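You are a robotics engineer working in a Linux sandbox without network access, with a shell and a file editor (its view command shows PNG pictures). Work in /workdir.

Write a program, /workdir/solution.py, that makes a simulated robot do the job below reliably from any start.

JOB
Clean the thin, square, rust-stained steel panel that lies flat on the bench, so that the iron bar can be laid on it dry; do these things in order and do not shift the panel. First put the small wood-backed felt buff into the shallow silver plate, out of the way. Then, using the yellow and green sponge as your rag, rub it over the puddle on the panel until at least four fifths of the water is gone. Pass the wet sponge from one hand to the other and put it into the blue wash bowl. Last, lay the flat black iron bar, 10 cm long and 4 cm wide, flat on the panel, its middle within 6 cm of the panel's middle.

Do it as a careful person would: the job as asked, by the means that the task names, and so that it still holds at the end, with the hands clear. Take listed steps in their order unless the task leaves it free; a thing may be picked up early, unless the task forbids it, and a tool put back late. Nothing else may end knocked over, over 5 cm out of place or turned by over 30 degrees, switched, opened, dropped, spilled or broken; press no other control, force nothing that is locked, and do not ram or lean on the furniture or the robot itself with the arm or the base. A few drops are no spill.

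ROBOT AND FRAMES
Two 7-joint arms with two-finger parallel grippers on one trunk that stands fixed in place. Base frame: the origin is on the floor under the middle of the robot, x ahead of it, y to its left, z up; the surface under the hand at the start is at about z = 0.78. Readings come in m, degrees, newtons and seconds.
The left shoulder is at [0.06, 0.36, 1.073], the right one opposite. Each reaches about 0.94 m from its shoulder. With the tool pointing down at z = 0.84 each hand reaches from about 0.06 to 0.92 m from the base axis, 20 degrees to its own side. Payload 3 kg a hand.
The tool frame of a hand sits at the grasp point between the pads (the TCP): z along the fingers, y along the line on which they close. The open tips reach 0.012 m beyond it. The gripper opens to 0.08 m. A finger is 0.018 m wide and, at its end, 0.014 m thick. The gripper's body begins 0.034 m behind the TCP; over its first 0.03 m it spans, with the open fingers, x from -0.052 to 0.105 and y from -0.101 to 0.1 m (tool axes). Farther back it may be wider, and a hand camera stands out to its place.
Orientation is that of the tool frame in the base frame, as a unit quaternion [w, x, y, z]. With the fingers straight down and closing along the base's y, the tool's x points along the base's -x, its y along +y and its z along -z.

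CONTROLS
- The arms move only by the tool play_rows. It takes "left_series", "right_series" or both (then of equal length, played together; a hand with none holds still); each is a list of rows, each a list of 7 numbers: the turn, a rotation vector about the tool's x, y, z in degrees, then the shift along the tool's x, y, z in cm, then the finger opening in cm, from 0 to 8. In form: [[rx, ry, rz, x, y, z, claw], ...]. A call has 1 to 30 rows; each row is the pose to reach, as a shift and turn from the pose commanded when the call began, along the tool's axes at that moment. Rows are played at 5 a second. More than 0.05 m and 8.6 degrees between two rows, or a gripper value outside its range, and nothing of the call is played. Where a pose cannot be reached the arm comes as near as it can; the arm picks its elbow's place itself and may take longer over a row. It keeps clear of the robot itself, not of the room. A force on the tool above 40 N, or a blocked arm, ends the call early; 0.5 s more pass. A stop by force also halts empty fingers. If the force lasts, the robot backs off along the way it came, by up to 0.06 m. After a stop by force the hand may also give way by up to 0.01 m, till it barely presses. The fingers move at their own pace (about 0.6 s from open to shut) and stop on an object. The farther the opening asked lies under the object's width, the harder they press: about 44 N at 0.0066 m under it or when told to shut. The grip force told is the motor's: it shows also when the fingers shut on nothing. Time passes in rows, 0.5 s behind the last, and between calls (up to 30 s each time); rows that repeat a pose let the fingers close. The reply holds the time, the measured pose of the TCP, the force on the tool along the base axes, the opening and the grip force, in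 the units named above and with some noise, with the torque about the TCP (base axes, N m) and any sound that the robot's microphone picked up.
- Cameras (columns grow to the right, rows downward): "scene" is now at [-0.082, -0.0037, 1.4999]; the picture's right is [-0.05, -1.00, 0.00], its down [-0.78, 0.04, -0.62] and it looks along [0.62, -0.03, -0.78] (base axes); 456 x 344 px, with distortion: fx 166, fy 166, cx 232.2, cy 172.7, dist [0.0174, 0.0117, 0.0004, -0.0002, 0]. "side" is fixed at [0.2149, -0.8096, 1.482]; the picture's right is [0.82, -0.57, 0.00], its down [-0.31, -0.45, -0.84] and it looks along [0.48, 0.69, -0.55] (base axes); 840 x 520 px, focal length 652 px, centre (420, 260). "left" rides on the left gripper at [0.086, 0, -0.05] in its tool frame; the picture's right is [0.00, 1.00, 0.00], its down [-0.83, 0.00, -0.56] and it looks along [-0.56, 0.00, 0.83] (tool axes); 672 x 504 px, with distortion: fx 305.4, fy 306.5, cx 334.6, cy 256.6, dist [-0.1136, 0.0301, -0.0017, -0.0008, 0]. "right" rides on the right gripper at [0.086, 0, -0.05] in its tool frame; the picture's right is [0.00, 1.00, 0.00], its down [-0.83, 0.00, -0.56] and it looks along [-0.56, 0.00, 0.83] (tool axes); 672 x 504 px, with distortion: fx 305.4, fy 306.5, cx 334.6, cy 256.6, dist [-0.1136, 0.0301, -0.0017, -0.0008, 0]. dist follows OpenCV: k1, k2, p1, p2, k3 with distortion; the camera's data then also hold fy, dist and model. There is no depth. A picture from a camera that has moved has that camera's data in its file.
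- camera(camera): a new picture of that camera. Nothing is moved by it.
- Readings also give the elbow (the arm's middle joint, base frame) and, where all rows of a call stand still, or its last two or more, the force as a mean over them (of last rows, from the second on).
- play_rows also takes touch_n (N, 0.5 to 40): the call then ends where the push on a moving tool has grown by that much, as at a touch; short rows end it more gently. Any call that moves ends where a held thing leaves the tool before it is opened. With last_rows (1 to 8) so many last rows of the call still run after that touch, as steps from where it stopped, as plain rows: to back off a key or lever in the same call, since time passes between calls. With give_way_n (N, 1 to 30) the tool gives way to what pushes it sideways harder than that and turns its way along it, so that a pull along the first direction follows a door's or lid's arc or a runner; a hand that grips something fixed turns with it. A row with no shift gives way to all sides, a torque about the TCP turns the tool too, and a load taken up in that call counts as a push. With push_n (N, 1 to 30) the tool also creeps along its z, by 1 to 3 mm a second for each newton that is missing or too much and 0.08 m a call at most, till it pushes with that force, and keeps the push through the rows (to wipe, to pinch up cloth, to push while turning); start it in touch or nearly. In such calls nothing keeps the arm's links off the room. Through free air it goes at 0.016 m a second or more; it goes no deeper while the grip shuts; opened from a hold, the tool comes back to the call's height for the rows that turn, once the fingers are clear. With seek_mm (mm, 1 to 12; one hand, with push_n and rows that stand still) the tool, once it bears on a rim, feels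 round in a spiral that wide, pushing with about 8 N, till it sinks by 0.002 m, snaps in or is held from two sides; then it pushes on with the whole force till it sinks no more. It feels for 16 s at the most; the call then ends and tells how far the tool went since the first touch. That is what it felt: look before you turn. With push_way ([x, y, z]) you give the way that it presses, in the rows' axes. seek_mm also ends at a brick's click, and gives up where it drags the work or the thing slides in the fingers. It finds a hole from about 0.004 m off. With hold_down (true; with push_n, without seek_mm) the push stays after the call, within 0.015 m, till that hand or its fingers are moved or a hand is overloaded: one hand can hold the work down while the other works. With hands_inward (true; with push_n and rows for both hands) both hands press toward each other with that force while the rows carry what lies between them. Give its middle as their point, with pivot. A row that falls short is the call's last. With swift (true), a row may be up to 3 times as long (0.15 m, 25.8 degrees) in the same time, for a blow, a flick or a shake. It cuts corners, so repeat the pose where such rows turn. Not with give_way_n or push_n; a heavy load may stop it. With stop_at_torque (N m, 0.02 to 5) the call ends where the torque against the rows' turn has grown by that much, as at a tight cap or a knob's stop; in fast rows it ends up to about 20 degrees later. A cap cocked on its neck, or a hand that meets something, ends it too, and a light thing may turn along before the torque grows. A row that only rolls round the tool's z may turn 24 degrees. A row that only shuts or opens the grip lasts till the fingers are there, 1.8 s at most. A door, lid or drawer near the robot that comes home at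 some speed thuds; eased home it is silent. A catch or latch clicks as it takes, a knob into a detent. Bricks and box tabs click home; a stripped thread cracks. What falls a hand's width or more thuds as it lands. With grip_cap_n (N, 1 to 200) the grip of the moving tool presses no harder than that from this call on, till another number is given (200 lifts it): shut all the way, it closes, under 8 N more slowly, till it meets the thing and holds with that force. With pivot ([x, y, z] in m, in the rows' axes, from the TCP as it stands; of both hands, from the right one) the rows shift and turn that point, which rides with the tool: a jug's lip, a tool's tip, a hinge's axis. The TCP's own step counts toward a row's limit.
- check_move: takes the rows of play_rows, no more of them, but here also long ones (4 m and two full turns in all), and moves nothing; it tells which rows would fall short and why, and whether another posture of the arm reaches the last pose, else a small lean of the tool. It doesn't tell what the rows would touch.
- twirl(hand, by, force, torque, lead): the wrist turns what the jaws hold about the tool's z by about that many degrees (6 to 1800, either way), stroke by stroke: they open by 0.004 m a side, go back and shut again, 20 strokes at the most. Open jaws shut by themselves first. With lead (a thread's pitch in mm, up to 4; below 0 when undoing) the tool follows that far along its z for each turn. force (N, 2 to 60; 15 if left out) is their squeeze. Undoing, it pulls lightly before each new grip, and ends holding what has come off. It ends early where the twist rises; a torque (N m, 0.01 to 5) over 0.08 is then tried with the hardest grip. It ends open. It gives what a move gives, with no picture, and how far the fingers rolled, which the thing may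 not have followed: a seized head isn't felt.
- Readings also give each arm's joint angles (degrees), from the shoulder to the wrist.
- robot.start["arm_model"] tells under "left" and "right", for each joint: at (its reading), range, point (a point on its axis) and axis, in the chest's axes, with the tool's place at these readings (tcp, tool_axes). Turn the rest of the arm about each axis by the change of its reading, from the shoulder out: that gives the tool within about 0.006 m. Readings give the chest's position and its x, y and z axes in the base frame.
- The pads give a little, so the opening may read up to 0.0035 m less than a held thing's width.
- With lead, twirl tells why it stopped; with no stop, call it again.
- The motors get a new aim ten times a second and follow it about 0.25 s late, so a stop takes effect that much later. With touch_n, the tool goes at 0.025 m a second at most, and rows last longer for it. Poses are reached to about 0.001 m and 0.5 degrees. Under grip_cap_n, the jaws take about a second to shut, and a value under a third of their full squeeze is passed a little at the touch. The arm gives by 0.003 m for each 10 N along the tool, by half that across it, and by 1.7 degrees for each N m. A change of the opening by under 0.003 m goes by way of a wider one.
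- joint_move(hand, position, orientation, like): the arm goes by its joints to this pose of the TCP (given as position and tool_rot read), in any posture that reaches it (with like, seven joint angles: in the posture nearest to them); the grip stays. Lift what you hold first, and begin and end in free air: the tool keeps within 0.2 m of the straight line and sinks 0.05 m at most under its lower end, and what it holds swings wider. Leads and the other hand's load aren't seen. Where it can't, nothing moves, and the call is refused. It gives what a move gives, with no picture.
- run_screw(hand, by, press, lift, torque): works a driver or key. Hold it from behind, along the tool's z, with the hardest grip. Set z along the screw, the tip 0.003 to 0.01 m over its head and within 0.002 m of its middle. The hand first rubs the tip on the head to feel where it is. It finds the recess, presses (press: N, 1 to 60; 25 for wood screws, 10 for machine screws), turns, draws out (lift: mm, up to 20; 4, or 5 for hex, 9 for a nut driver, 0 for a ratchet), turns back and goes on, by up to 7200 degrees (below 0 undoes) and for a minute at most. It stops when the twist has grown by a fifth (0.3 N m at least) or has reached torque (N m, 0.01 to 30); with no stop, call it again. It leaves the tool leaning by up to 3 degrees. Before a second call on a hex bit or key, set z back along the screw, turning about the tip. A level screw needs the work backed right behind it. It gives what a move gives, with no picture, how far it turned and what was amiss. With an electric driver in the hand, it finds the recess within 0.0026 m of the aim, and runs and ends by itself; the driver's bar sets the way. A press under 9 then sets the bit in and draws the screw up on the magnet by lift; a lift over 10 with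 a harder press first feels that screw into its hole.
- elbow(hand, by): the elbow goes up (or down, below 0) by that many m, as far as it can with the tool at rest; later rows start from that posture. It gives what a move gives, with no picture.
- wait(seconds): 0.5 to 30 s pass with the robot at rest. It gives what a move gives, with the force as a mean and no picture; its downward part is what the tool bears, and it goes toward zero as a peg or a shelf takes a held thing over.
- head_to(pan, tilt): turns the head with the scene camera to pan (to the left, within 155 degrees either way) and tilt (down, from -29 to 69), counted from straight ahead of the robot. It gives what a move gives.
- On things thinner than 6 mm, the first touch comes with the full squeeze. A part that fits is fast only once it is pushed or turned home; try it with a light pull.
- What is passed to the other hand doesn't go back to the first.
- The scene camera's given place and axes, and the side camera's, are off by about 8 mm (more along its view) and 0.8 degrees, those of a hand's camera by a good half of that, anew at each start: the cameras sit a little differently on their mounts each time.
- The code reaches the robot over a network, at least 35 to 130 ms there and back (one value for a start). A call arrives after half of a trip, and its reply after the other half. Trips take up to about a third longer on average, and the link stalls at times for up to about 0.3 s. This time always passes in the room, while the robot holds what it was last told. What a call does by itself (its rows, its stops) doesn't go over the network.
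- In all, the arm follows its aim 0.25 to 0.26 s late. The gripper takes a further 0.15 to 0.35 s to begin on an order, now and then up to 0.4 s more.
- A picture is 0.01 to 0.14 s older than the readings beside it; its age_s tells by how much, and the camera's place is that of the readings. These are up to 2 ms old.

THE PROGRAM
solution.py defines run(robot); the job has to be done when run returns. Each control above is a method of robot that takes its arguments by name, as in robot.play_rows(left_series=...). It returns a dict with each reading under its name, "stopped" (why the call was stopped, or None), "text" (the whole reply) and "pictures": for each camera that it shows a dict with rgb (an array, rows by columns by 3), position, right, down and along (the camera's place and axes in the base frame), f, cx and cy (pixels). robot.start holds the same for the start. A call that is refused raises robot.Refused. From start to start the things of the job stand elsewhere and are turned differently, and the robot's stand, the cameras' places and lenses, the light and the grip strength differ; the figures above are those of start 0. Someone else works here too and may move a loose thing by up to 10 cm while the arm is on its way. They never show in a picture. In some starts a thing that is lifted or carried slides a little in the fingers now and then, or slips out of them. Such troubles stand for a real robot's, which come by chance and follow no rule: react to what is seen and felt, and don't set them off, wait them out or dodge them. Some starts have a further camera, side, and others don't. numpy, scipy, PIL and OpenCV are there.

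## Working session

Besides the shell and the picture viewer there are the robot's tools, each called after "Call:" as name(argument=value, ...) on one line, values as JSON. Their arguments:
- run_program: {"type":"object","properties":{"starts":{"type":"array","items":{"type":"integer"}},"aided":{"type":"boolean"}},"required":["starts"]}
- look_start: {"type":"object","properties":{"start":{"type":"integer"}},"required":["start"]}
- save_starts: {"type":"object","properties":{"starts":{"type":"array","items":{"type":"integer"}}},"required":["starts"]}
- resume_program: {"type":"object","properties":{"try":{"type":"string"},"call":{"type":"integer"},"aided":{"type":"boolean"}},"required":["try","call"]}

Start 0 reads:
time: 0.0
left_position: [0.5258, 0.2105, 1.1115]
left_tool_rot: [0.0, 0.0, 1.0, 0.0]
left_force: [0.3, -0.6, 0.7]
left_ft_torque: [-0.01, 0.01, -0.02]
left_grip_width: 0.08
left_grip_force: 0.0
left_joint angles: [10.9, -11.8, 6.5, 125.7, 1.4, 66.0, 16.6]
left_elbow: [0.0773, 0.3499, 1.3967]
right_position: [0.5759, -0.2036, 1.1862]
right_tool_rot: [0.0, 0.0, 1.0, 0.0]
right_force: [-0.5, 0.9, -0.1]
right_ft_torque: [0.03, 0.01, 0.03]
right_grip_width: 0.08
right_grip_force: 0.1
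right_joint angles: [11.5, -4.4, 5.2, 106.6, 0.4, 77.7, 16.6]
right_elbow: [0.1151, -0.3397, 1.3935]
chest position: [0.0001, 0.0001, 1.0728]
chest axes: [[1.0, -0.0002, 0.0], [0.0002, 1.0, 0.0], [0.0, 0.0, 1.0]]
head pan, tilt: [-2.6, 51.5]
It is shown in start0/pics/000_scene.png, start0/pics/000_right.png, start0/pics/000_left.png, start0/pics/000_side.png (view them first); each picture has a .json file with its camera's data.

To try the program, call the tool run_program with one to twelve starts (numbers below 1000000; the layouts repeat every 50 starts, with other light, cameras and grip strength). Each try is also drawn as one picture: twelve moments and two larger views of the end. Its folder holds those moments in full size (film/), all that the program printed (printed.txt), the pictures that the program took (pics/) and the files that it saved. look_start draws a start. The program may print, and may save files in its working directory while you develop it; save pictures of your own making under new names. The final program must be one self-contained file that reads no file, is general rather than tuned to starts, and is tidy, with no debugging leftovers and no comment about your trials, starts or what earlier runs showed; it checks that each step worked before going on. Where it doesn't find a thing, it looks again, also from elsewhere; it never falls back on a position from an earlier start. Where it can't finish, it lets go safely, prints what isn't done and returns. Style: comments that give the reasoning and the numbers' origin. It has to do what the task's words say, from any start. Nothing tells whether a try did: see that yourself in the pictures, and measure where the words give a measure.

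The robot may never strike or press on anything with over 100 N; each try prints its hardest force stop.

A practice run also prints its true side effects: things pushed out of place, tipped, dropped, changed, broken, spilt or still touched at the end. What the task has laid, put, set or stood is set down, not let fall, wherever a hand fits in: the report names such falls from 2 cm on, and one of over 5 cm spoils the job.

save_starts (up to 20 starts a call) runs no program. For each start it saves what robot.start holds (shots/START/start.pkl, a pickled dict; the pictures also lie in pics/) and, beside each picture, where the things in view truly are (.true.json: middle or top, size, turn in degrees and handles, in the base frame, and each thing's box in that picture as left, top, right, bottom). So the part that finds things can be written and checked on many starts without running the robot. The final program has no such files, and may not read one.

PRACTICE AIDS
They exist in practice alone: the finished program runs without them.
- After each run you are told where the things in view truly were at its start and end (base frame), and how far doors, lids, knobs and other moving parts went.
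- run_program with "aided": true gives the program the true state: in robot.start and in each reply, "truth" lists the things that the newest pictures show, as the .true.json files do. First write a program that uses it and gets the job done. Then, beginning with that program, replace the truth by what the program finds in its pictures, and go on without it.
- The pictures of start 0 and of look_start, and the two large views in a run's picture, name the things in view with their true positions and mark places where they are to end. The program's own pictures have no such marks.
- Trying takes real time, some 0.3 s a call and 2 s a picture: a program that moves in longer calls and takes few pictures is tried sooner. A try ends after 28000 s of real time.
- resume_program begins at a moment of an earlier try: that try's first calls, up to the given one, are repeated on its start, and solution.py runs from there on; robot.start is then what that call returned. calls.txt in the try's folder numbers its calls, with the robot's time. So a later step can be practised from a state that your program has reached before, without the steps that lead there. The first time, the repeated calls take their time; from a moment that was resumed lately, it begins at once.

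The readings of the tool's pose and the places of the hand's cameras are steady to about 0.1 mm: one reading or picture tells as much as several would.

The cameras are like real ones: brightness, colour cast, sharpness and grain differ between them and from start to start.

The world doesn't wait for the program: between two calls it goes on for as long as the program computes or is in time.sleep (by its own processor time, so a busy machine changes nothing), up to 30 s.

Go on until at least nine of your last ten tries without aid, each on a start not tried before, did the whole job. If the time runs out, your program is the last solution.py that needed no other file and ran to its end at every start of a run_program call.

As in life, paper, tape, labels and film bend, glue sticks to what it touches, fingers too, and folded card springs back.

```bash
cd /workdir; ls -laR . | head -50; cat start0/pics/*.json; nproc; python3 -V
```

```text
.:
total 16
drwxr-xr-x  4 agent agent 4096 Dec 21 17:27 .
drwxr-xr-x 22 root  root  4096 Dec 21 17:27 ..
drwxr-xr-x  2 agent agent 4096 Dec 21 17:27 pics
drwxr-xr-x  3 agent agent 4096 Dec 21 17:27 start0

./pics:
total 8
drwxr-xr-x 2 agent agent 4096 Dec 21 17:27 .
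drwxr-xr-x 4 agent agent 4096 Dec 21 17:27 ..

./start0:
total 12
drwxr-xr-x 3 agent agent 4096 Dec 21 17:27 .
drwxr-xr-x 4 agent agent 4096 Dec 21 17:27 ..
drwxr-xr-x 2 agent agent 4096 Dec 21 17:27 pics

./start0/pics:
total 1648
drwxr-xr-x 2 agent agent   4096 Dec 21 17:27 .
drwxr-xr-x 3 agent agent   4096 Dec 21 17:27 ..
-rw-r--r-- 1 agent agent    277 Jan  1  1970 000_left.json
-rw-r--r-- 1 agent agent 413941 Jan  1  1970 000_left.png
-rw-r--r-- 1 agent agent    275 Jan  1  1970 000_right.json
-rw-r--r-- 1 agent agent 427181 Jan  1  1970 000_right.png
-rw-r--r-- 1 agent agent    277 Jan  1  1970 000_scene.json
-rw-r--r-- 1 agent agent 227675 Jan  1  1970 000_scene.png
-rw-r--r-- 1 agent agent    197 Jan  1  1970 000_side.json
-rw-r--r-- 1 agent agent 583923 Jan  1  1970 000_side.png
{"position": [0.4396, 0.2109, 1.1626], "right": [0.0016, 1.0, -0.0009], "down": [0.8268, -0.0009, 0.5624], "along": [0.5624, -0.0017, -0.8268], "f": 305.4, "cx": 334.6, "cy": 256.6, "fy": 306.5, "dist": [-0.1136, 0.0301, -0.0017, -0.0008, 0], "model": "radial", "age_s": 0.109}{"position": [0.4896, -0.203, 1.237], "right": [0.0014, 1.0, -0.001], "down": [0.8268, -0.0006, 0.5625], "along": [0.5625, -0.0016, -0.8268], "f": 305.4, "cx": 334.6, "cy": 256.6, "fy": 306.5, "dist": [-0.1136, 0.0301, -0.0017, -0.0008, 0], "model": "radial", "age_s": 0.113}{"position": [-0.082, -0.0037, 1.4999], "right": [-0.0455, -0.999, 0.0], "down": [-0.7821, 0.0356, -0.6222], "along": [0.6215, -0.0283, -0.7829], "f": 166.0, "cx": 232.2, "cy": 172.7, "fy": 166.0, "dist": [0.0174, 0.0117, 0.0004, -0.0002, 0], "model": "radial", "age_s": 0.105}{"position": [0.2149, -0.8096, 1.482], "right": [0.8199, -0.5726, 0.0], "down": [-0.3133, -0.4486, -0.837], "along": [0.4792, 0.6862, -0.5472], "f": 651.7, "cx": 420.0, "cy":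 260.0, "age_s": 0.124}2
Python 3.13.15
```

View /workdir/start0/pics/000_scene.png

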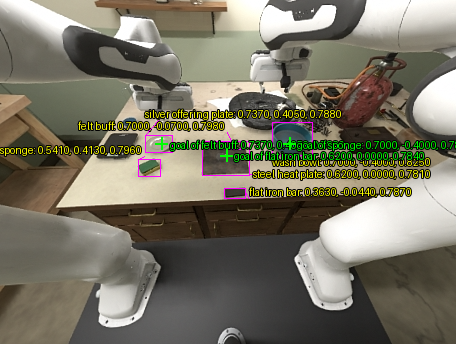

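View /workdir/start0/pics/000_right.png

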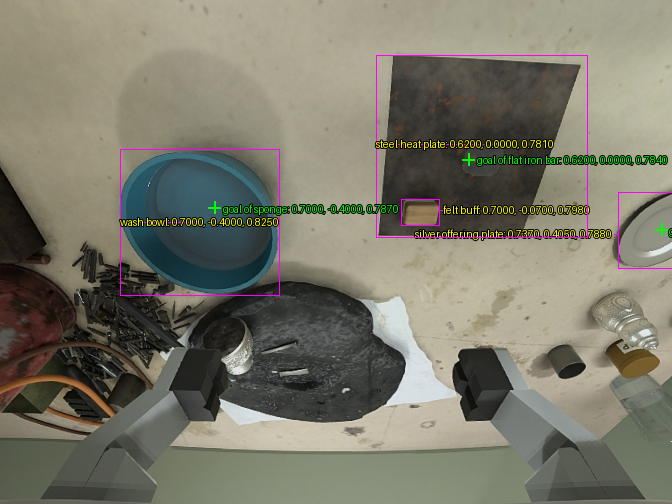

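View /workdir/start0/pics/000_left.png

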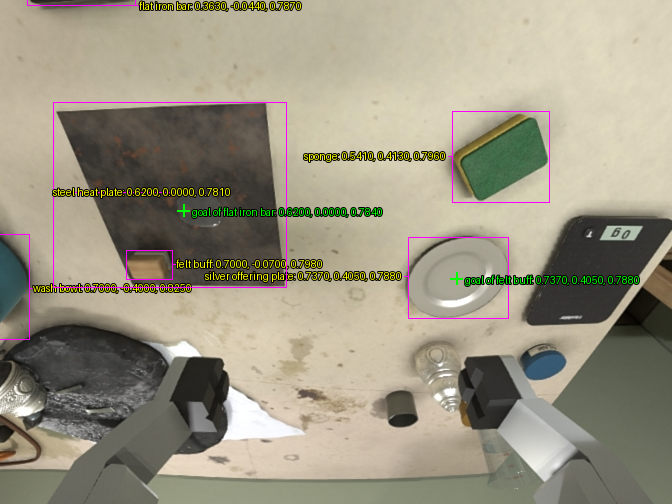

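View /workdir/start0/pics/000_side.png

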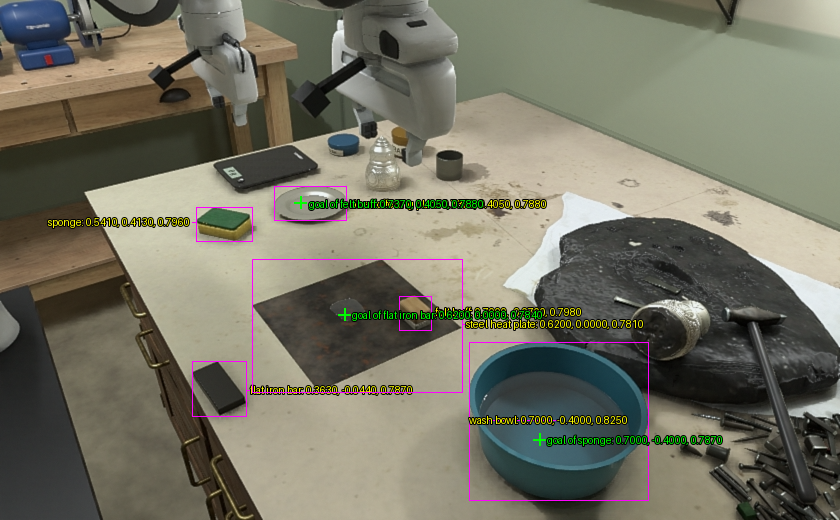

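Call:
save_starts(starts=[0,1,2,3,4,5,6,7,8,9,10,11,12,13,14,15,16,17,18,19])

```text
shots/0: start.pkl, pics/000_scene.true.json, pics/000_right.true.json, pics/000_left.true.json, pics/000_side.true.json
shots/1: start.pkl, pics/000_scene.true.json, pics/000_right.true.json, pics/000_left.true.json, pics/000_side.true.json
shots/2: start.pkl, pics/000_scene.true.json, pics/000_right.true.json, pics/000_left.true.json, pics/000_side.true.json
shots/3: start.pkl, pics/000_scene.true.json, pics/000_right.true.json, pics/000_left.true.json, pics/000_side.true.json
shots/4: start.pkl, pics/000_scene.true.json, pics/000_right.true.json, pics/000_left.true.json, pics/000_side.true.json
shots/5: start.pkl, pics/000_scene.true.json, pics/000_right.true.json, pics/000_left.true.json, pics/000_side.true.json
shots/6: start.pkl, pics/000_scene.true.json, pics/000_right.true.json, pics/000_left.true.json, pics/000_side.true.json
shots/7: start.pkl, pics/000_scene.true.json, pics/000_right.true.json, pics/000_left.true.json, pics/000_side.true.json
shots/8: start.pkl, pics/000_scene.true.json, pics/000_right.true.json, pics/000_left.true.json, pics/000_side.true.json
shots/9: start.pkl, pics/000_scene.true.json, pics/000_right.true.json, pics/000_left.true.json, pics/000_side.true.json
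shots/10: start.pkl, pics/000_scene.true.json, pics/000_right.true.json, pics/000_left.true.json, pics/000_side.true.json
shots/11: start.pkl, pics/000_scene.true.json, pics/000_right.true.json, pics/000_left.true.json, pics/000_side.true.json
shots/12: start.pkl, pics/000_scene.true.json, pics/000_right.true.json, pics/000_left.true.json, pics/000_side.true.json
shots/13: start.pkl, pics/000_scene.true.json, pics/000_right.true.json, pics/000_left.true.json, pics/000_side.true.json
shots/14: start.pkl, pics/000_scene.true.json, pics/000_right.true.json, pics/000_left.true.json, pics/000_side.true.json
shots/15: start.pkl, pics/000_scene.true.json, pics/000_right.true.json, pics/000_left.true.json, pics/000_side.true.json
shots/16: start.pkl, pics/000_scene.true.json, pics/000_right.true.json, pics/000_left.true.json, pics/000_side.true.json
shots/17: start.pkl, pics/000_scene.true.json, pics/000_right.true.json, pics/000_left.true.json, pics/000_side.true.json
shots/18: start.pkl, pics/000_scene.true.json, pics/000_right.true.json, pics/000_left.true.json, pics/000_side.true.json
shots/19: start.pkl, pics/000_scene.true.json, pics/000_right.true.json, pics/000_left.true.json, pics/000_side.true.json
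```

```bash
cd /workdir; ls -R shots/0 shots/1; cat shots/0/pics/000_scene.true.json; echo; python3 -c "
import pickle,pprint
s=pickle.load(open('shots/0/start.pkl','rb'))
for k,v in s.items():
    if k=='pictures':
        for n,p in v.items(): print(n,{a:(b.shape if a=='rgb' else b) for a,b in p.items()})
    else: print(k,':',v)
"
```

```text
shots/0:
pics
start.pkl

shots/0/pics:
000_left.json
000_left.png
000_left.true.json
000_right.json
000_right.png
000_right.true.json
000_scene.json
000_scene.png
000_scene.true.json
000_side.json
000_side.png
000_side.true.json

shots/1:
pics
start.pkl

shots/1/pics:
000_left.json
000_left.png
000_left.true.json
000_right.json
000_right.png
000_right.true.json
000_scene.json
000_scene.png
000_scene.true.json
000_side.json
000_side.png
000_side.true.json
{"time_s": 0.0, "things": [{"name": "felt buff", "centre": [0.7, -0.07, 0.798], "size": [0.052, 0.034, 0.034], "yaw": -90.0, "tilt": 0, "foot_top_z": [0.781, 0.815], "box": [231, 141, 240, 149]}, {"name": "silver offering plate", "centre": [0.737, 0.405, 0.788], "size": [0.16, 0.16, 0.016], "yaw": -19.0, "tilt": 0, "foot_top_z": [0.78, 0.796], "box": [145, 135, 172, 152]}, {"name": "sponge", "centre": [0.541, 0.413, 0.796], "corners": [[0.591, 0.394, 0.797], [0.54, 0.467, 0.809], [0.491, 0.432, 0.783], [0.542, 0.359, 0.783]], "top_z": 0.812, "box": [138, 159, 160, 176]}, {"name": "wash bowl", "centre": [0.7, -0.4, 0.825], "size": [0.228, 0.222, 0.09], "yaw": -179.0, "tilt": 0, "foot_top_z": [0.78, 0.87], "box": [272, 122, 312, 155]}, {"name": "flat iron bar", "centre": [0.363, -0.044, 0.787], "size": [0.042, 0.1, 0.014], "yaw": -177.0, "tilt": 0, "foot_top_z": [0.78, 0.794], "box": [224, 188, 245, 198]}, {"name": "steel heat plate", "centre": [0.62, 0.0, 0.781], "size": [0.26,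 0.27, 0.002], "yaw": -90.0, "tilt": 0, "foot_top_z": [0.78, 0.781], "box": [202, 141, 249, 175]}]}
stopped : None
text : time: 0.0
left_position: [0.5258, 0.2105, 1.1115]
left_tool_rot: [0.0, 0.0, 1.0, 0.0]
left_force: [0.3, -0.6, 0.7]
left_ft_torque: [-0.01, 0.01, -0.02]
left_grip_width: 0.08
left_grip_force: 0.0
left_joint angles: [10.9, -11.8, 6.5, 125.7, 1.4, 66.0, 16.6]
left_elbow: [0.0773, 0.3499, 1.3967]
right_position: [0.5759, -0.2036, 1.1862]
right_tool_rot: [0.0, 0.0, 1.0, 0.0]
right_force: [-0.5, 0.9, -0.1]
right_ft_torque: [0.03, 0.01, 0.03]
right_grip_width: 0.08
right_grip_force: 0.1
right_joint angles: [11.5, -4.4, 5.2, 106.6, 0.4, 77.7, 16.6]
right_elbow: [0.1151, -0.3397, 1.3935]
chest position: [0.0001, 0.0001, 1.0728]
chest axes: [[1.0, -0.0002, 0.0], [0.0002, 1.0, 0.0], [0.0, 0.0, 1.0]]
head pan, tilt: [-2.6, 51.5]
time : 0.0
left_position : [0.5258, 0.2105, 1.1115]
left_tool_rot : [0.0, 0.0, 1.0, 0.0]
left_force : [0.3, -0.6, 0.7]
left_ft_torque : [-0.01, 0.01, -0.02]
left_grip_width : 0.08
left_grip_force : 0.0
left_joint angles : [10.9, -11.8, 6.5, 125.7, 1.4, 66.0, 16.6]
left_elbow : [0.0773, 0.3499, 1.3967]
right_position : [0.5759, -0.2036, 1.1862]
right_tool_rot : [0.0, 0.0, 1.0, 0.0]
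right_force : [-0.5, 0.9, -0.1]
right_ft_torque : [0.03, 0.01, 0.03]
right_grip_width : 0.08
right_grip_force : 0.1
right_joint angles : [11.5, -4.4, 5.2, 106.6, 0.4, 77.7, 16.6]
right_elbow : [0.1151, -0.3397, 1.3935]
chest position : [0.0001, 0.0001, 1.0728]
chest axes : [[1.0, -0.0002, 0.0], [0.0002, 1.0, 0.0], [0.0, 0.0, 1.0]]
head pan, tilt : [-2.6, 51.5]
scene {'position': array([-0.082 , -0.0037,  1.4999]), 'right': array([-0.0455, -0.999 ,  0.    ]), 'down': array([-0.7821,  0.0356, -0.6222]), 'along': array([ 0.6215, -0.0283, -0.7829]), 'f': 166.0, 'cx': 232.2, 'cy': 172.7, 'fy': 166.0, 'dist': array([ 0.0174,  0.0117,  0.0004, -0.0002,  0.    ]), 'model': 'radial', 'age_s': 0.105, 'rgb': (344, 456, 3)}
right {'position': array([ 0.4896, -0.203 ,  1.237 ]), 'right': array([ 0.0014,  1.    , -0.001 ]), 'down': array([ 8.268e-01, -6.000e-04,  5.625e-01]), 'along': array([ 0.5625, -0.0016, -0.8268]), 'f': 305.4, 'cx': 334.6, 'cy': 256.6, 'fy': 306.5, 'dist': array([-0.1136,  0.0301, -0.0017, -0.0008,  0.    ]), 'model': 'radial', 'age_s': 0.113, 'rgb': (504, 672, 3)}
left {'position': array([0.4396, 0.2109, 1.1626]), 'right': array([ 1.6e-03,  1.0e+00, -9.0e-04]), 'down': array([ 0.8268, -0.0009,  0.5624]), 'along': array([ 0.5624, -0.0017, -0.8268]), 'f': 305.4, 'cx': 334.6, 'cy': 256.6, 'fy': 306.5, 'dist': array([-0.1136,  0.0301, -0.0017, -0.0008,  0.    ]), 'model': 'radial', 'age_s': 0.109, 'rgb': (504, 672, 3)}
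side {'position': array([ 0.2149, -0.8096,  1.482 ]), 'right': array([ 0.8199, -0.5726,  0.    ]), 'down': array([-0.3133, -0.4486, -0.837 ]), 'along': array([ 0.4792,  0.6862, -0.5472]), 'f': 651.7, 'cx': 420.0, 'cy': 260.0, 'age_s': 0.124, 'rgb': (520, 840, 3)}
arm_model : {'left': {'at': [10.88, -11.76, 6.48, 125.67, 1.44, 66.02, 16.63], 'range': [[-164.0, 164.0], [-99.0, 99.0], [-164.0, 164.0], [6.0, 174.0], [-164.0, 164.0], [-33.0, 179.0], [-209.0, 119.0]], 'point': [[0.06, 0.36, 0.0], [0.06, 0.36, 0.0], [-0.0032, 0.3722, 0.3094], [0.0738, 0.3479, 0.3261], [0.4415, 0.2358, 0.2454], [0.4415, 0.2358, 0.2454], [0.5258, 0.2106, 0.1384]], 'axis': [[0.0, 0.0, -1.0], [0.1888, 0.982, 0.0], [0.2001, -0.0385, -0.979], [0.2961, 0.9549, 0.023], [-0.8754, 0.2617, 0.4064], [0.2864, 0.9581, 0.0], [0.0, 0.0, 1.0]], 'slides': [False, False, False, False, False, False, False], 'tcp': [0.5258, 0.2106, 0.0384], 'tool_axes': [[-1.0, 0.0001, 0.0], [0.0001, 1.0, 0.0], [0.0, 0.0, -1.0]]}, 'right': {'at': [11.5, -4.35, 5.16, 106.58, 0.4, 77.75, 16.57], 'range': [[-164.0, 164.0], [-99.0, 99.0], [-164.0, 164.0], [6.0, 174.0], [-164.0, 164.0], [-33.0, 179.0], [-209.0, 119.0]], 'point': [[0.06, -0.36, 0.0], [0.06, -0.36, 0.0], [0.0365, -0.3648, 0.3151], [0.1153, -0.3412, 0.3213], [0.4916, -0.2287, 0.3205], [0.4916, -0.2287, 0.3205], [0.576, -0.2037, 0.2135]], 'axis': [[0.0, 0.0, 1.0], [-0.1993, 0.9799, 0.0], [-0.0744, -0.0151, 0.9971], [-0.2863, 0.9581, -0.0068], [0.9367, 0.2784, -0.2121], [-0.2849, 0.9586, 0.0], [0.0001, 0.0, -1.0]], 'slides': [False, False, False, False, False, False, False], 'tcp': [0.576, -0.2037, 0.1135], 'tool_axes': [[-1.0, 0.0002, -0.0001], [0.0002, 1.0, 0.0], [0.0001, 0.0, -1.0]]}}
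```

```bash
cd /workdir; cat > tt.py <<'E'
import json,glob,sys,pickle,os
def truth(s):
    T={}
    for f in glob.glob(f'shots/{s}/pics/*.true.json'):
        for t in json.load(open(f))['things']: T[t['name']]=t
    return T
if __name__=='__main__':
  for s in sorted(int(x) for x in os.listdir('shots')):
    T=truth(s); st=pickle.load(open(f'shots/{s}/start.pkl','rb'))
    print(s,st['left_position'],st['right_position'],st['left_tool_rot'],st['chest position'],st['head pan, tilt'],list(st['pictures']))
    for n,t in sorted(T.items()): print('    ',n,t['centre'],t.get('size'),t.get('yaw'),t.get('foot_top_z'),t.get('corners',''),t.get('top_z',''))
E
python3 tt.py
python3 -c "
from PIL import Image
for cam,sc in (('scene',1),('left',.7),('right',.7),('side',.55)):
    ims=[Image.open(f'shots/{s}/pics/000_{cam}.png') for s in range(20)]
    w,h=ims[0].size; w=int(w*sc);h=int(h*sc)
    M=Image.new('RGB',(w*4,h*5))
    for i,im in enumerate(ims): M.paste(im.resize((w,h)),(i%4*w,i//4*h))
    M.save(f'/tmp/m_{cam}.png')
"
```

```text
0 [0.5258, 0.2105, 1.1115] [0.5759, -0.2036, 1.1862] [0.0, 0.0, 1.0, 0.0] [0.0001, 0.0001, 1.0728] [-2.6, 51.5] ['scene', 'right', 'left', 'side']
     felt buff [0.7, -0.07, 0.798] [0.052, 0.034, 0.034] -90.0 [0.781, 0.815]  
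     flat iron bar [0.363, -0.044, 0.787] [0.042, 0.1, 0.014] -177.0 [0.78, 0.794]  
     silver offering plate [0.737, 0.405, 0.788] [0.16, 0.16, 0.016] -19.0 [0.78, 0.796]  
     sponge [0.541, 0.413, 0.796] None None None [[0.591, 0.394, 0.797], [0.54, 0.467, 0.809], [0.491, 0.432, 0.783], [0.542, 0.359, 0.783]] 0.812
     steel heat plate [0.62, 0.0, 0.781] [0.26, 0.27, 0.002] -90.0 [0.78, 0.781]  
     wash bowl [0.7, -0.4, 0.825] [0.228, 0.222, 0.09] -179.0 [0.78, 0.87]  
1 [0.5628, 0.244, 1.1368] [0.4781, -0.2639, 1.1715] [0.0, 0.0, 1.0, 0.0] [0.0001, -0.0, 1.0731] [-11.1, 51.5] ['scene', 'right', 'left', 'side']
     felt buff [0.7, -0.07, 0.798] [0.052, 0.034, 0.034] -90.0 [0.781, 0.815]  
     flat iron bar [0.444, -0.458, 0.787] [0.042, 0.1, 0.014] -15.0 [0.78, 0.794]  
     silver offering plate [0.612, 0.275, 0.788] [0.16, 0.16, 0.016] -97.0 [0.78, 0.796]  
     sponge [0.452, 0.301, 0.796] None None None [[0.503, 0.283, 0.783], [0.449, 0.355, 0.783], [0.401, 0.319, 0.783], [0.454, 0.247, 0.797]] 0.812
     steel heat plate [0.62, 0.0, 0.781] [0.26, 0.27, 0.002] -90.0 [0.78, 0.781]  
     wash bowl [0.645, -0.412, 0.825] [0.228, 0.222, 0.09] 15.0 [0.78, 0.87]  
2 [0.5314, 0.1885, 1.1491] [0.4824, -0.2862, 1.0857] [0.0, 0.0, 1.0, 0.0] [-0.0001, -0.0002, 1.0731] [-12.8, 47.4] ['scene', 'right', 'left', 'side']
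     felt buff [0.7, -0.12, 0.798] [0.052, 0.034, 0.034] -90.0 [0.781, 0.815]  
     flat iron bar [0.398, -0.284, 0.787] [0.042, 0.1, 0.014] -115.0 [0.78, 0.794]  
     silver offering plate [0.692, 0.347, 0.788] [0.16, 0.16, 0.016] 88.0 [0.78, 0.796]  
     sponge [0.514, 0.341, 0.796] None None None [[0.568, 0.338, 0.783], [0.496, 0.392, 0.783], [0.46, 0.344, 0.797], [0.532, 0.29, 0.809]] 0.812
     steel heat plate [0.62, -0.05, 0.781] [0.26, 0.27, 0.002] -90.0 [0.78, 0.781]  
     wash bowl [0.638, -0.45, 0.825] [0.228, 0.222, 0.09] 10.0 [0.78, 0.87]  
3 [0.6162, 0.1985, 1.0903] [0.488, -0.2733, 1.0949] [0.0, 0.0, 1.0, 0.0] [0.0, 0.0001, 1.0729] [-4.7, 49.5] ['scene', 'right', 'left', 'side']
     felt buff [0.7, -0.12, 0.798] [0.052, 0.034, 0.034] -90.0 [0.781, 0.815]  
     finished hollow crown [0.93, 0.36, 0.841] [0.083, 0.083, 0.123] -90.0 [0.78, 0.903]  
     flat iron bar [0.361, -0.094, 0.787] [0.042, 0.1, 0.014] -31.0 [0.78, 0.794]  
     scale tare button [0.644, 0.535, 0.799] None None None  
     silver offering plate [0.739, 0.245, 0.788] [0.16, 0.16, 0.016] 62.0 [0.78, 0.796]  
     sponge [0.496, 0.364, 0.796] None None None [[0.543, 0.391, 0.783], [0.453, 0.396, 0.809], [0.45, 0.337, 0.783], [0.539, 0.331, 0.783]] 0.812
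     steel heat plate [0.62, -0.05, 0.781] [0.26, 0.27, 0.002] -90.0 [0.78, 0.781]  
     wash bowl [0.65, -0.496, 0.825] [0.228, 0.222, 0.09] -22.0 [0.78, 0.87]  
4 [0.6152, 0.1965, 1.1817] [0.5743, -0.31, 1.1743] [0.0, 0.0, 1.0, 0.0] [0.0001, 0.0, 1.0731] [-11.3, 41.1] ['scene', 'right', 'left', 'side']
     felt buff [0.7, -0.12, 0.798] [0.052, 0.034, 0.034] -90.0 [0.781, 0.815]  
     flat iron bar [0.404, -0.257, 0.787] [0.042, 0.1, 0.014] -42.0 [0.78, 0.794]  
     silver offering plate [0.828, 0.222, 0.788] [0.16, 0.16, 0.016] 2.0 [0.78, 0.796]  
     sponge [0.54, 0.232, 0.796] None None None [[0.591, 0.215, 0.783], [0.536, 0.286, 0.783], [0.489, 0.248, 0.797], [0.544, 0.178, 0.809]] 0.812
     steel heat plate [0.62, -0.05, 0.781] [0.26, 0.27, 0.002] -90.0 [0.78, 0.781]  
     wash bowl [0.624, -0.386, 0.825] [0.228, 0.222, 0.09] -21.0 [0.78, 0.87]  
5 [0.6085, 0.2316, 1.0935] [0.5042, -0.2057, 1.1204] [0.0, 0.0, 1.0, 0.0] [0.0002, -0.0, 1.0729] [-3.7, 56.7] ['scene', 'right', 'left', 'side']
     felt buff [0.65, -0.07, 0.798] [0.052, 0.034, 0.034] -90.0 [0.781, 0.815]  
     finished hollow crown [0.88, 0.41, 0.841] [0.083, 0.083, 0.123] -90.0 [0.78, 0.903]  
     flat iron bar [0.344, -0.334, 0.787] [0.042, 0.1, 0.014] 20.0 [0.78, 0.794]  
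     silver offering plate [0.53, 0.428, 0.788] [0.16, 0.16, 0.016] 121.0 [0.78, 0.796]  
     sponge [0.383, 0.227, 0.796] None None None [[0.434, 0.211, 0.783], [0.378, 0.281, 0.809], [0.332, 0.243, 0.783], [0.388, 0.173, 0.783]] 0.812
     steel heat plate [0.57, 0.0, 0.781] [0.26, 0.27, 0.002] -90.0 [0.78, 0.781]  
     wash bowl [0.551, -0.451, 0.825] [0.228, 0.222, 0.09] 24.0 [0.78, 0.87]  
6 [0.5491, 0.151, 1.1094] [0.529, -0.3769, 1.1048] [0.0, 0.0, 1.0, 0.0] [0.0, 0.0001, 1.073] [-14.5, 35.9] ['scene', 'right', 'left', 'side']
     felt buff [0.7, -0.12, 0.798] [0.052, 0.034, 0.034] -90.0 [0.781, 0.815]  
     flat iron bar [0.401, -0.441, 0.787] [0.042, 0.1, 0.014] 101.0 [0.78, 0.794]  
     silver offering plate [0.736, 0.264, 0.788] [0.16, 0.16, 0.016] -178.0 [0.78, 0.796]  
     sponge [0.547, 0.259, 0.796] None None None [[0.598, 0.241, 0.783], [0.545, 0.313, 0.783], [0.496, 0.277, 0.783], [0.549, 0.205, 0.797]] 0.812
     steel heat plate [0.62, -0.05, 0.781] [0.26, 0.27, 0.002] -90.0 [0.78, 0.781]  
     wash bowl [0.642, -0.468, 0.825] [0.228, 0.222, 0.09] 46.0 [0.78, 0.87]  
7 [0.5513, 0.2633, 1.1849] [0.5054, -0.1696, 1.0988] [0.0, 0.0, 1.0, 0.0] [-0.0, 0.0001, 1.0729] [6.7, 55.6] ['scene', 'right', 'left', 'side']
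     felt buff [0.7, -0.02, 0.798] [0.052, 0.034, 0.034] -90.0 [0.781, 0.815]  
     flat iron bar [0.545, -0.136, 0.787] [0.042, 0.1, 0.014] -14.0 [0.78, 0.794]  
     silver offering plate [0.651, 0.323, 0.788] [0.16, 0.16, 0.016] -85.0 [0.78, 0.796]  
     sponge [0.426, 0.387, 0.796] None None None [[0.48, 0.388, 0.783], [0.404, 0.436, 0.783], [0.372, 0.386, 0.783], [0.448, 0.338, 0.797]] 0.812
     steel heat plate [0.62, 0.05, 0.781] [0.26, 0.27, 0.002] -90.0 [0.78, 0.781]  
     wash bowl [0.611, -0.332, 0.825] [0.228, 0.222, 0.09] -171.0 [0.78, 0.87]  
8 [0.6203, 0.2864, 1.1123] [0.6082, -0.3174, 1.0978] [0.0, 0.0, 1.0, 0.0] [0.0, 0.0001, 1.0731] [1.9, 49.6] ['scene', 'right', 'left', 'side']
     doming punch [0.85, -0.517, 0.785] [0.029, 0.015, 0.015] -69.0 [0.775, 0.795]  
     felt buff [0.7, -0.07, 0.798] [0.052, 0.034, 0.034] -90.0 [0.781, 0.815]  
     finished hollow crown [0.93, 0.41, 0.841] [0.083, 0.083, 0.123] -90.0 [0.78, 0.903]  
     flat iron bar [0.429, -0.296, 0.787] [0.042, 0.1, 0.014] -31.0 [0.78, 0.794]  
     scale tare button [0.644, 0.585, 0.799] None None None  
     silver crown [0.951, -0.395, 0.875] [0.085, 0.085, 0.136] -87.0 [0.821, 0.93]  
     silver offering plate [0.724, 0.308, 0.788] [0.16, 0.16, 0.016] 85.0 [0.78, 0.796]  
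     sponge [0.493, 0.285, 0.796] None None None [[0.544, 0.302, 0.809], [0.497, 0.339, 0.797], [0.442, 0.268, 0.783], [0.49, 0.231, 0.797]] 0.812
     steel heat plate [0.62, 0.0, 0.781] [0.26, 0.27, 0.002] -90.0 [0.78, 0.781]  
     tracing punch [0.966, -0.315, 0.851] [0.08, 0.011, 0.009] -67.0 [0.845, 0.858]  
     wash bowl [0.628, -0.315, 0.825] [0.228, 0.222, 0.09] 108.0 [0.78, 0.87]  
9 [0.6319, 0.1553, 1.1772] [0.6118, -0.2715, 1.1822] [0.0, 0.0, 1.0, 0.0] [-0.0001, 0.0001, 1.0731] [-3.7, 34.0] ['scene', 'right', 'left', 'side']
     felt buff [0.75, -0.12, 0.798] [0.052, 0.034, 0.034] -90.0 [0.781, 0.815]  
     flat iron bar [0.56, -0.243, 0.787] [0.042, 0.1, 0.014] 44.0 [0.78, 0.794]  
     silver offering plate [0.823, 0.198, 0.788] [0.16, 0.16, 0.016] 16.0 [0.78, 0.796]  
     sponge [0.551, 0.388, 0.796] None None None [[0.604, 0.379, 0.797], [0.579, 0.434, 0.783], [0.498, 0.396, 0.783], [0.523, 0.342, 0.783]] 0.812
     steel heat plate [0.67, -0.05, 0.781] [0.26, 0.27, 0.002] -90.0 [0.78, 0.781]  
     wash bowl [0.707, -0.465, 0.825] [0.228, 0.222, 0.09] -28.0 [0.78, 0.87]  
10 [0.5313, 0.1858, 1.1123] [0.5148, -0.1983, 1.1184] [0.0, 0.0, 1.0, 0.0] [-0.0, -0.0001, 1.0732] [-3.3, 49.8] ['scene', 'right', 'left', 'side']
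     felt buff [0.7, -0.07, 0.798] [0.052, 0.034, 0.034] -90.0 [0.781, 0.815]  
     flat iron bar [0.497, -0.204, 0.787] [0.042, 0.1, 0.014] -162.0 [0.78, 0.794]  
     silver offering plate [0.627, 0.39, 0.788] [0.16, 0.16, 0.016] 100.0 [0.78, 0.796]  
     sponge [0.388, 0.376, 0.796] None None None [[0.433, 0.346, 0.783], [0.433, 0.406, 0.783], [0.343, 0.406, 0.797], [0.344, 0.346, 0.783]] 0.812
     steel heat plate [0.62, 0.0, 0.781] [0.26, 0.27, 0.002] -90.0 [0.78, 0.781]  
     wash bowl [0.644, -0.429, 0.825] [0.228, 0.222, 0.09] -43.0 [0.78, 0.87]  
11 [0.5361, 0.2248, 1.1013] [0.4992, -0.1688, 1.109] [0.0, 0.0, 1.0, 0.0] [0.0, 0.0001, 1.073] [5.6, 38.0] ['scene', 'right', 'left', 'side']
     felt buff [0.7, -0.07, 0.798] [0.052, 0.034, 0.034] -90.0 [0.781, 0.815]  
     flat iron bar [0.404, 0.004, 0.787] [0.042, 0.1, 0.014] -109.0 [0.78, 0.794]  
     silver offering plate [0.546, 0.43, 0.788] [0.16, 0.16, 0.016] 10.0 [0.78, 0.796]  
     sponge [0.6, 0.24, 0.796] None None None [[0.633, 0.283, 0.809], [0.573, 0.286, 0.783], [0.568, 0.197, 0.783], [0.627, 0.193, 0.783]] 0.812
     steel heat plate [0.62, 0.0, 0.781] [0.26, 0.27, 0.002] -90.0 [0.78, 0.781]  
     wash bowl [0.633, -0.352, 0.825] [0.228, 0.222, 0.09] -47.0 [0.78, 0.87]  
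12 [0.6286, 0.23, 1.1518] [0.5703, -0.2019, 1.1847] [0.0, 0.0, 1.0, 0.0] [0.0001, 0.0001, 1.073] [0.5, 53.6] ['scene', 'right', 'left', 'side']
     felt buff [0.65, -0.07, 0.798] [0.052, 0.034, 0.034] -90.0 [0.781, 0.815]  
     finished hollow crown [0.88, 0.41, 0.841] [0.083, 0.083, 0.123] -90.0 [0.78, 0.903]  
     flat iron bar [0.374, -0.279, 0.787] [0.042, 0.1, 0.014] -75.0 [0.78, 0.794]  
     silver offering plate [0.605, 0.389, 0.788] [0.16, 0.16, 0.016] -83.0 [0.78, 0.796]  
     sponge [0.374, 0.227, 0.796] None None None [[0.405, 0.183, 0.783], [0.404, 0.272, 0.797], [0.344, 0.271, 0.783], [0.345, 0.182, 0.783]] 0.812
     steel heat plate [0.57, 0.0, 0.781] [0.26, 0.27, 0.002] -90.0 [0.78, 0.781]  
     wash bowl [0.583, -0.345, 0.825] [0.228, 0.222, 0.09] -81.0 [0.78, 0.87]  
13 [0.5388, 0.1806, 1.1162] [0.5266, -0.3338, 1.1175] [0.0, 0.0, 1.0, 0.0] [0.0, 0.0, 1.073] [-3.4, 46.5] ['scene', 'right', 'left', 'side']
     felt buff [0.7, -0.12, 0.798] [0.052, 0.034, 0.034] -90.0 [0.781, 0.815]  
     flat iron bar [0.484, -0.294, 0.787] [0.042, 0.1, 0.014] -164.0 [0.78, 0.794]  
     silver offering plate [0.667, 0.202, 0.788] [0.16, 0.16, 0.016] -1.0 [0.78, 0.796]  
     sponge [0.434, 0.218, 0.796] None None None [[0.487, 0.227, 0.783], [0.405, 0.264, 0.783], [0.381, 0.209, 0.783], [0.463, 0.172, 0.809]] 0.812
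     steel heat plate [0.62, -0.05, 0.781] [0.26, 0.27, 0.002] -90.0 [0.78, 0.781]  
     wash bowl [0.696, -0.312, 0.825] [0.228, 0.222, 0.09] 172.0 [0.78, 0.87]  
14 [0.5922, 0.2733, 1.1833] [0.5982, -0.3139, 1.1084] [0.0, 0.0, 1.0, 0.0] [0.0002, 0.0001, 1.0728] [-5.4, 45.7] ['scene', 'right', 'left', 'side']
     felt buff [0.568, -0.089, 0.798] [0.052, 0.034, 0.034] -175.0 [0.781, 0.815]  
     flat iron bar [0.442, -0.219, 0.787] [0.042, 0.1, 0.014] -21.0 [0.78, 0.794]  
     silver crown [0.951, -0.395, 0.875] [0.085, 0.085, 0.136] -87.0 [0.821, 0.93]  
     silver offering plate [0.701, 0.317, 0.788] [0.16, 0.16, 0.016] 23.0 [0.78, 0.796]  
     sponge [0.48, 0.259, 0.796] None None None [[0.512, 0.216, 0.783], [0.508, 0.305, 0.809], [0.448, 0.302, 0.783], [0.452, 0.213, 0.783]] 0.812
     steel heat plate [0.631, -0.003, 0.781] [0.26, 0.27, 0.002] -175.0 [0.78, 0.781]  
     tracing punch [0.966, -0.315, 0.851] [0.08, 0.011, 0.009] -67.0 [0.845, 0.858]  
     wash bowl [0.63, -0.469, 0.825] [0.228, 0.222, 0.09] -57.0 [0.78, 0.87]  
15 [0.5314, 0.2478, 1.1159] [0.5911, -0.201, 1.0931] [0.0, 0.0, 1.0, 0.0] [-0.0002, 0.0, 1.0732] [6.0, 43.2] ['scene', 'right', 'left', 'side']
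     felt buff [0.537, -0.019, 0.798] [0.052, 0.034, 0.034] 177.0 [0.781, 0.815]  
     flat iron bar [0.402, -0.282, 0.787] [0.042, 0.1, 0.014] -2.0 [0.78, 0.794]  
     silver crown [0.951, -0.345, 0.875] [0.085, 0.085, 0.136] -87.0 [0.821, 0.93]  
     silver offering plate [0.752, 0.475, 0.788] [0.16, 0.16, 0.016] -179.0 [0.78, 0.796]  
     sponge [0.415, 0.432, 0.796] None None None [[0.458, 0.464, 0.783], [0.402, 0.484, 0.797], [0.372, 0.4, 0.809], [0.428, 0.38, 0.797]] 0.812
     steel heat plate [0.611, 0.057, 0.781] [0.26, 0.27, 0.002] 177.0 [0.78, 0.781]  
     tracing punch [0.966, -0.265, 0.851] [0.08, 0.011, 0.009] -67.0 [0.845, 0.858]  
     wash bowl [0.689, -0.28, 0.825] [0.228, 0.222, 0.09] -10.0 [0.78, 0.87]  
16 [0.6135, 0.1296, 1.1285] [0.5501, -0.3068, 1.1601] [0.0, 0.0, 1.0, 0.0] [0.0001, -0.0001, 1.073] [-7.2, 50.4] ['scene', 'right', 'left', 'side']
     felt buff [0.7, -0.12, 0.798] [0.052, 0.034, 0.034] -90.0 [0.781, 0.815]  
     flat iron bar [0.65, -0.252, 0.787] [0.042, 0.1, 0.014] 151.0 [0.78, 0.794]  
     silver offering plate [0.718, 0.238, 0.788] [0.16, 0.16, 0.016] 157.0 [0.78, 0.796]  
     sponge [0.538, 0.172, 0.796] None None None [[0.587, 0.195, 0.783], [0.535, 0.226, 0.797], [0.489, 0.149, 0.809], [0.54, 0.118, 0.783]] 0.812
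     steel heat plate [0.62, -0.05, 0.781] [0.26, 0.27, 0.002] -90.0 [0.78, 0.781]  
     wash bowl [0.688, -0.508, 0.825] [0.228, 0.222, 0.09] -93.0 [0.78, 0.87]  
17 [0.6302, 0.2741, 1.1812] [0.594, -0.3071, 1.1428] [0.0, 0.0, 1.0, 0.0] [0.0002, -0.0, 1.0731] [-13.1, 42.2] ['scene', 'right', 'left', 'side']
     felt buff [0.532, 0.035, 0.798] [0.052, 0.034, 0.034] 88.0 [0.781, 0.815]  
     flat iron bar [0.444, -0.396, 0.787] [0.042, 0.1, 0.014] 147.0 [0.78, 0.794]  
     silver offering plate [0.761, 0.214, 0.788] [0.16, 0.16, 0.016] 78.0 [0.78, 0.796]  
     sponge [0.498, 0.215, 0.796] None None None [[0.55, 0.231, 0.809], [0.503, 0.269, 0.783], [0.446, 0.199, 0.783], [0.493, 0.161, 0.783]] 0.812
     steel heat plate [0.609, -0.038, 0.781] [0.26, 0.27, 0.002] 88.0 [0.78, 0.781]  
     wash bowl [0.651, -0.348, 0.825] [0.228, 0.222, 0.09] -82.0 [0.78, 0.87]  
18 [0.5583, 0.1978, 1.1175] [0.6095, -0.2364, 1.1591] [0.0, 0.0, 1.0, 0.0] [-0.0001, -0.0001, 1.0731] [5.2, 55.0] ['scene', 'right', 'left', 'side']
     felt buff [0.75, -0.07, 0.798] [0.052, 0.034, 0.034] -90.0 [0.781, 0.815]  
     flat iron bar [0.454, -0.404, 0.787] [0.042, 0.1, 0.014] -7.0 [0.78, 0.794]  
     silver offering plate [0.766, 0.429, 0.788] [0.16, 0.16, 0.016] 113.0 [0.78, 0.796]  
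     sponge [0.457, 0.401, 0.796] None None None [[0.504, 0.428, 0.797], [0.414, 0.434, 0.809], [0.41, 0.374, 0.783], [0.5, 0.368, 0.783]] 0.812
     steel heat plate [0.67, 0.0, 0.781] [0.26, 0.27, 0.002] -90.0 [0.78, 0.781]  
     wash bowl [0.746, -0.319, 0.825] [0.228, 0.222, 0.09] 100.0 [0.78, 0.87]  
19 [0.5378, 0.2328, 1.1815] [0.5946, -0.2268, 1.1889] [0.0, 0.0, 1.0, 0.0] [-0.0001, -0.0, 1.0731] [-7.3, 36.6] ['scene', 'right', 'left', 'side']
     felt buff [0.7, -0.07, 0.798] [0.052, 0.034, 0.034] -90.0 [0.781, 0.815]  
     flat iron bar [0.445, -0.166, 0.787] [0.042, 0.1, 0.014] -172.0 [0.78, 0.794]  
     silver offering plate [0.751, 0.241, 0.788] [0.16, 0.16, 0.016] -90.0 [0.78, 0.796]  
     sponge [0.509, 0.393, 0.796] None None None [[0.552, 0.361, 0.797], [0.522, 0.445, 0.783], [0.466, 0.425, 0.797], [0.496, 0.341, 0.809]] 0.812
     steel heat plate [0.62, 0.0, 0.781] [0.26, 0.27, 0.002] -90.0 [0.78, 0.781]  
     wash bowl [0.627, -0.398, 0.825] [0.228, 0.222, 0.09] 140.0 [0.78, 0.87]  
```

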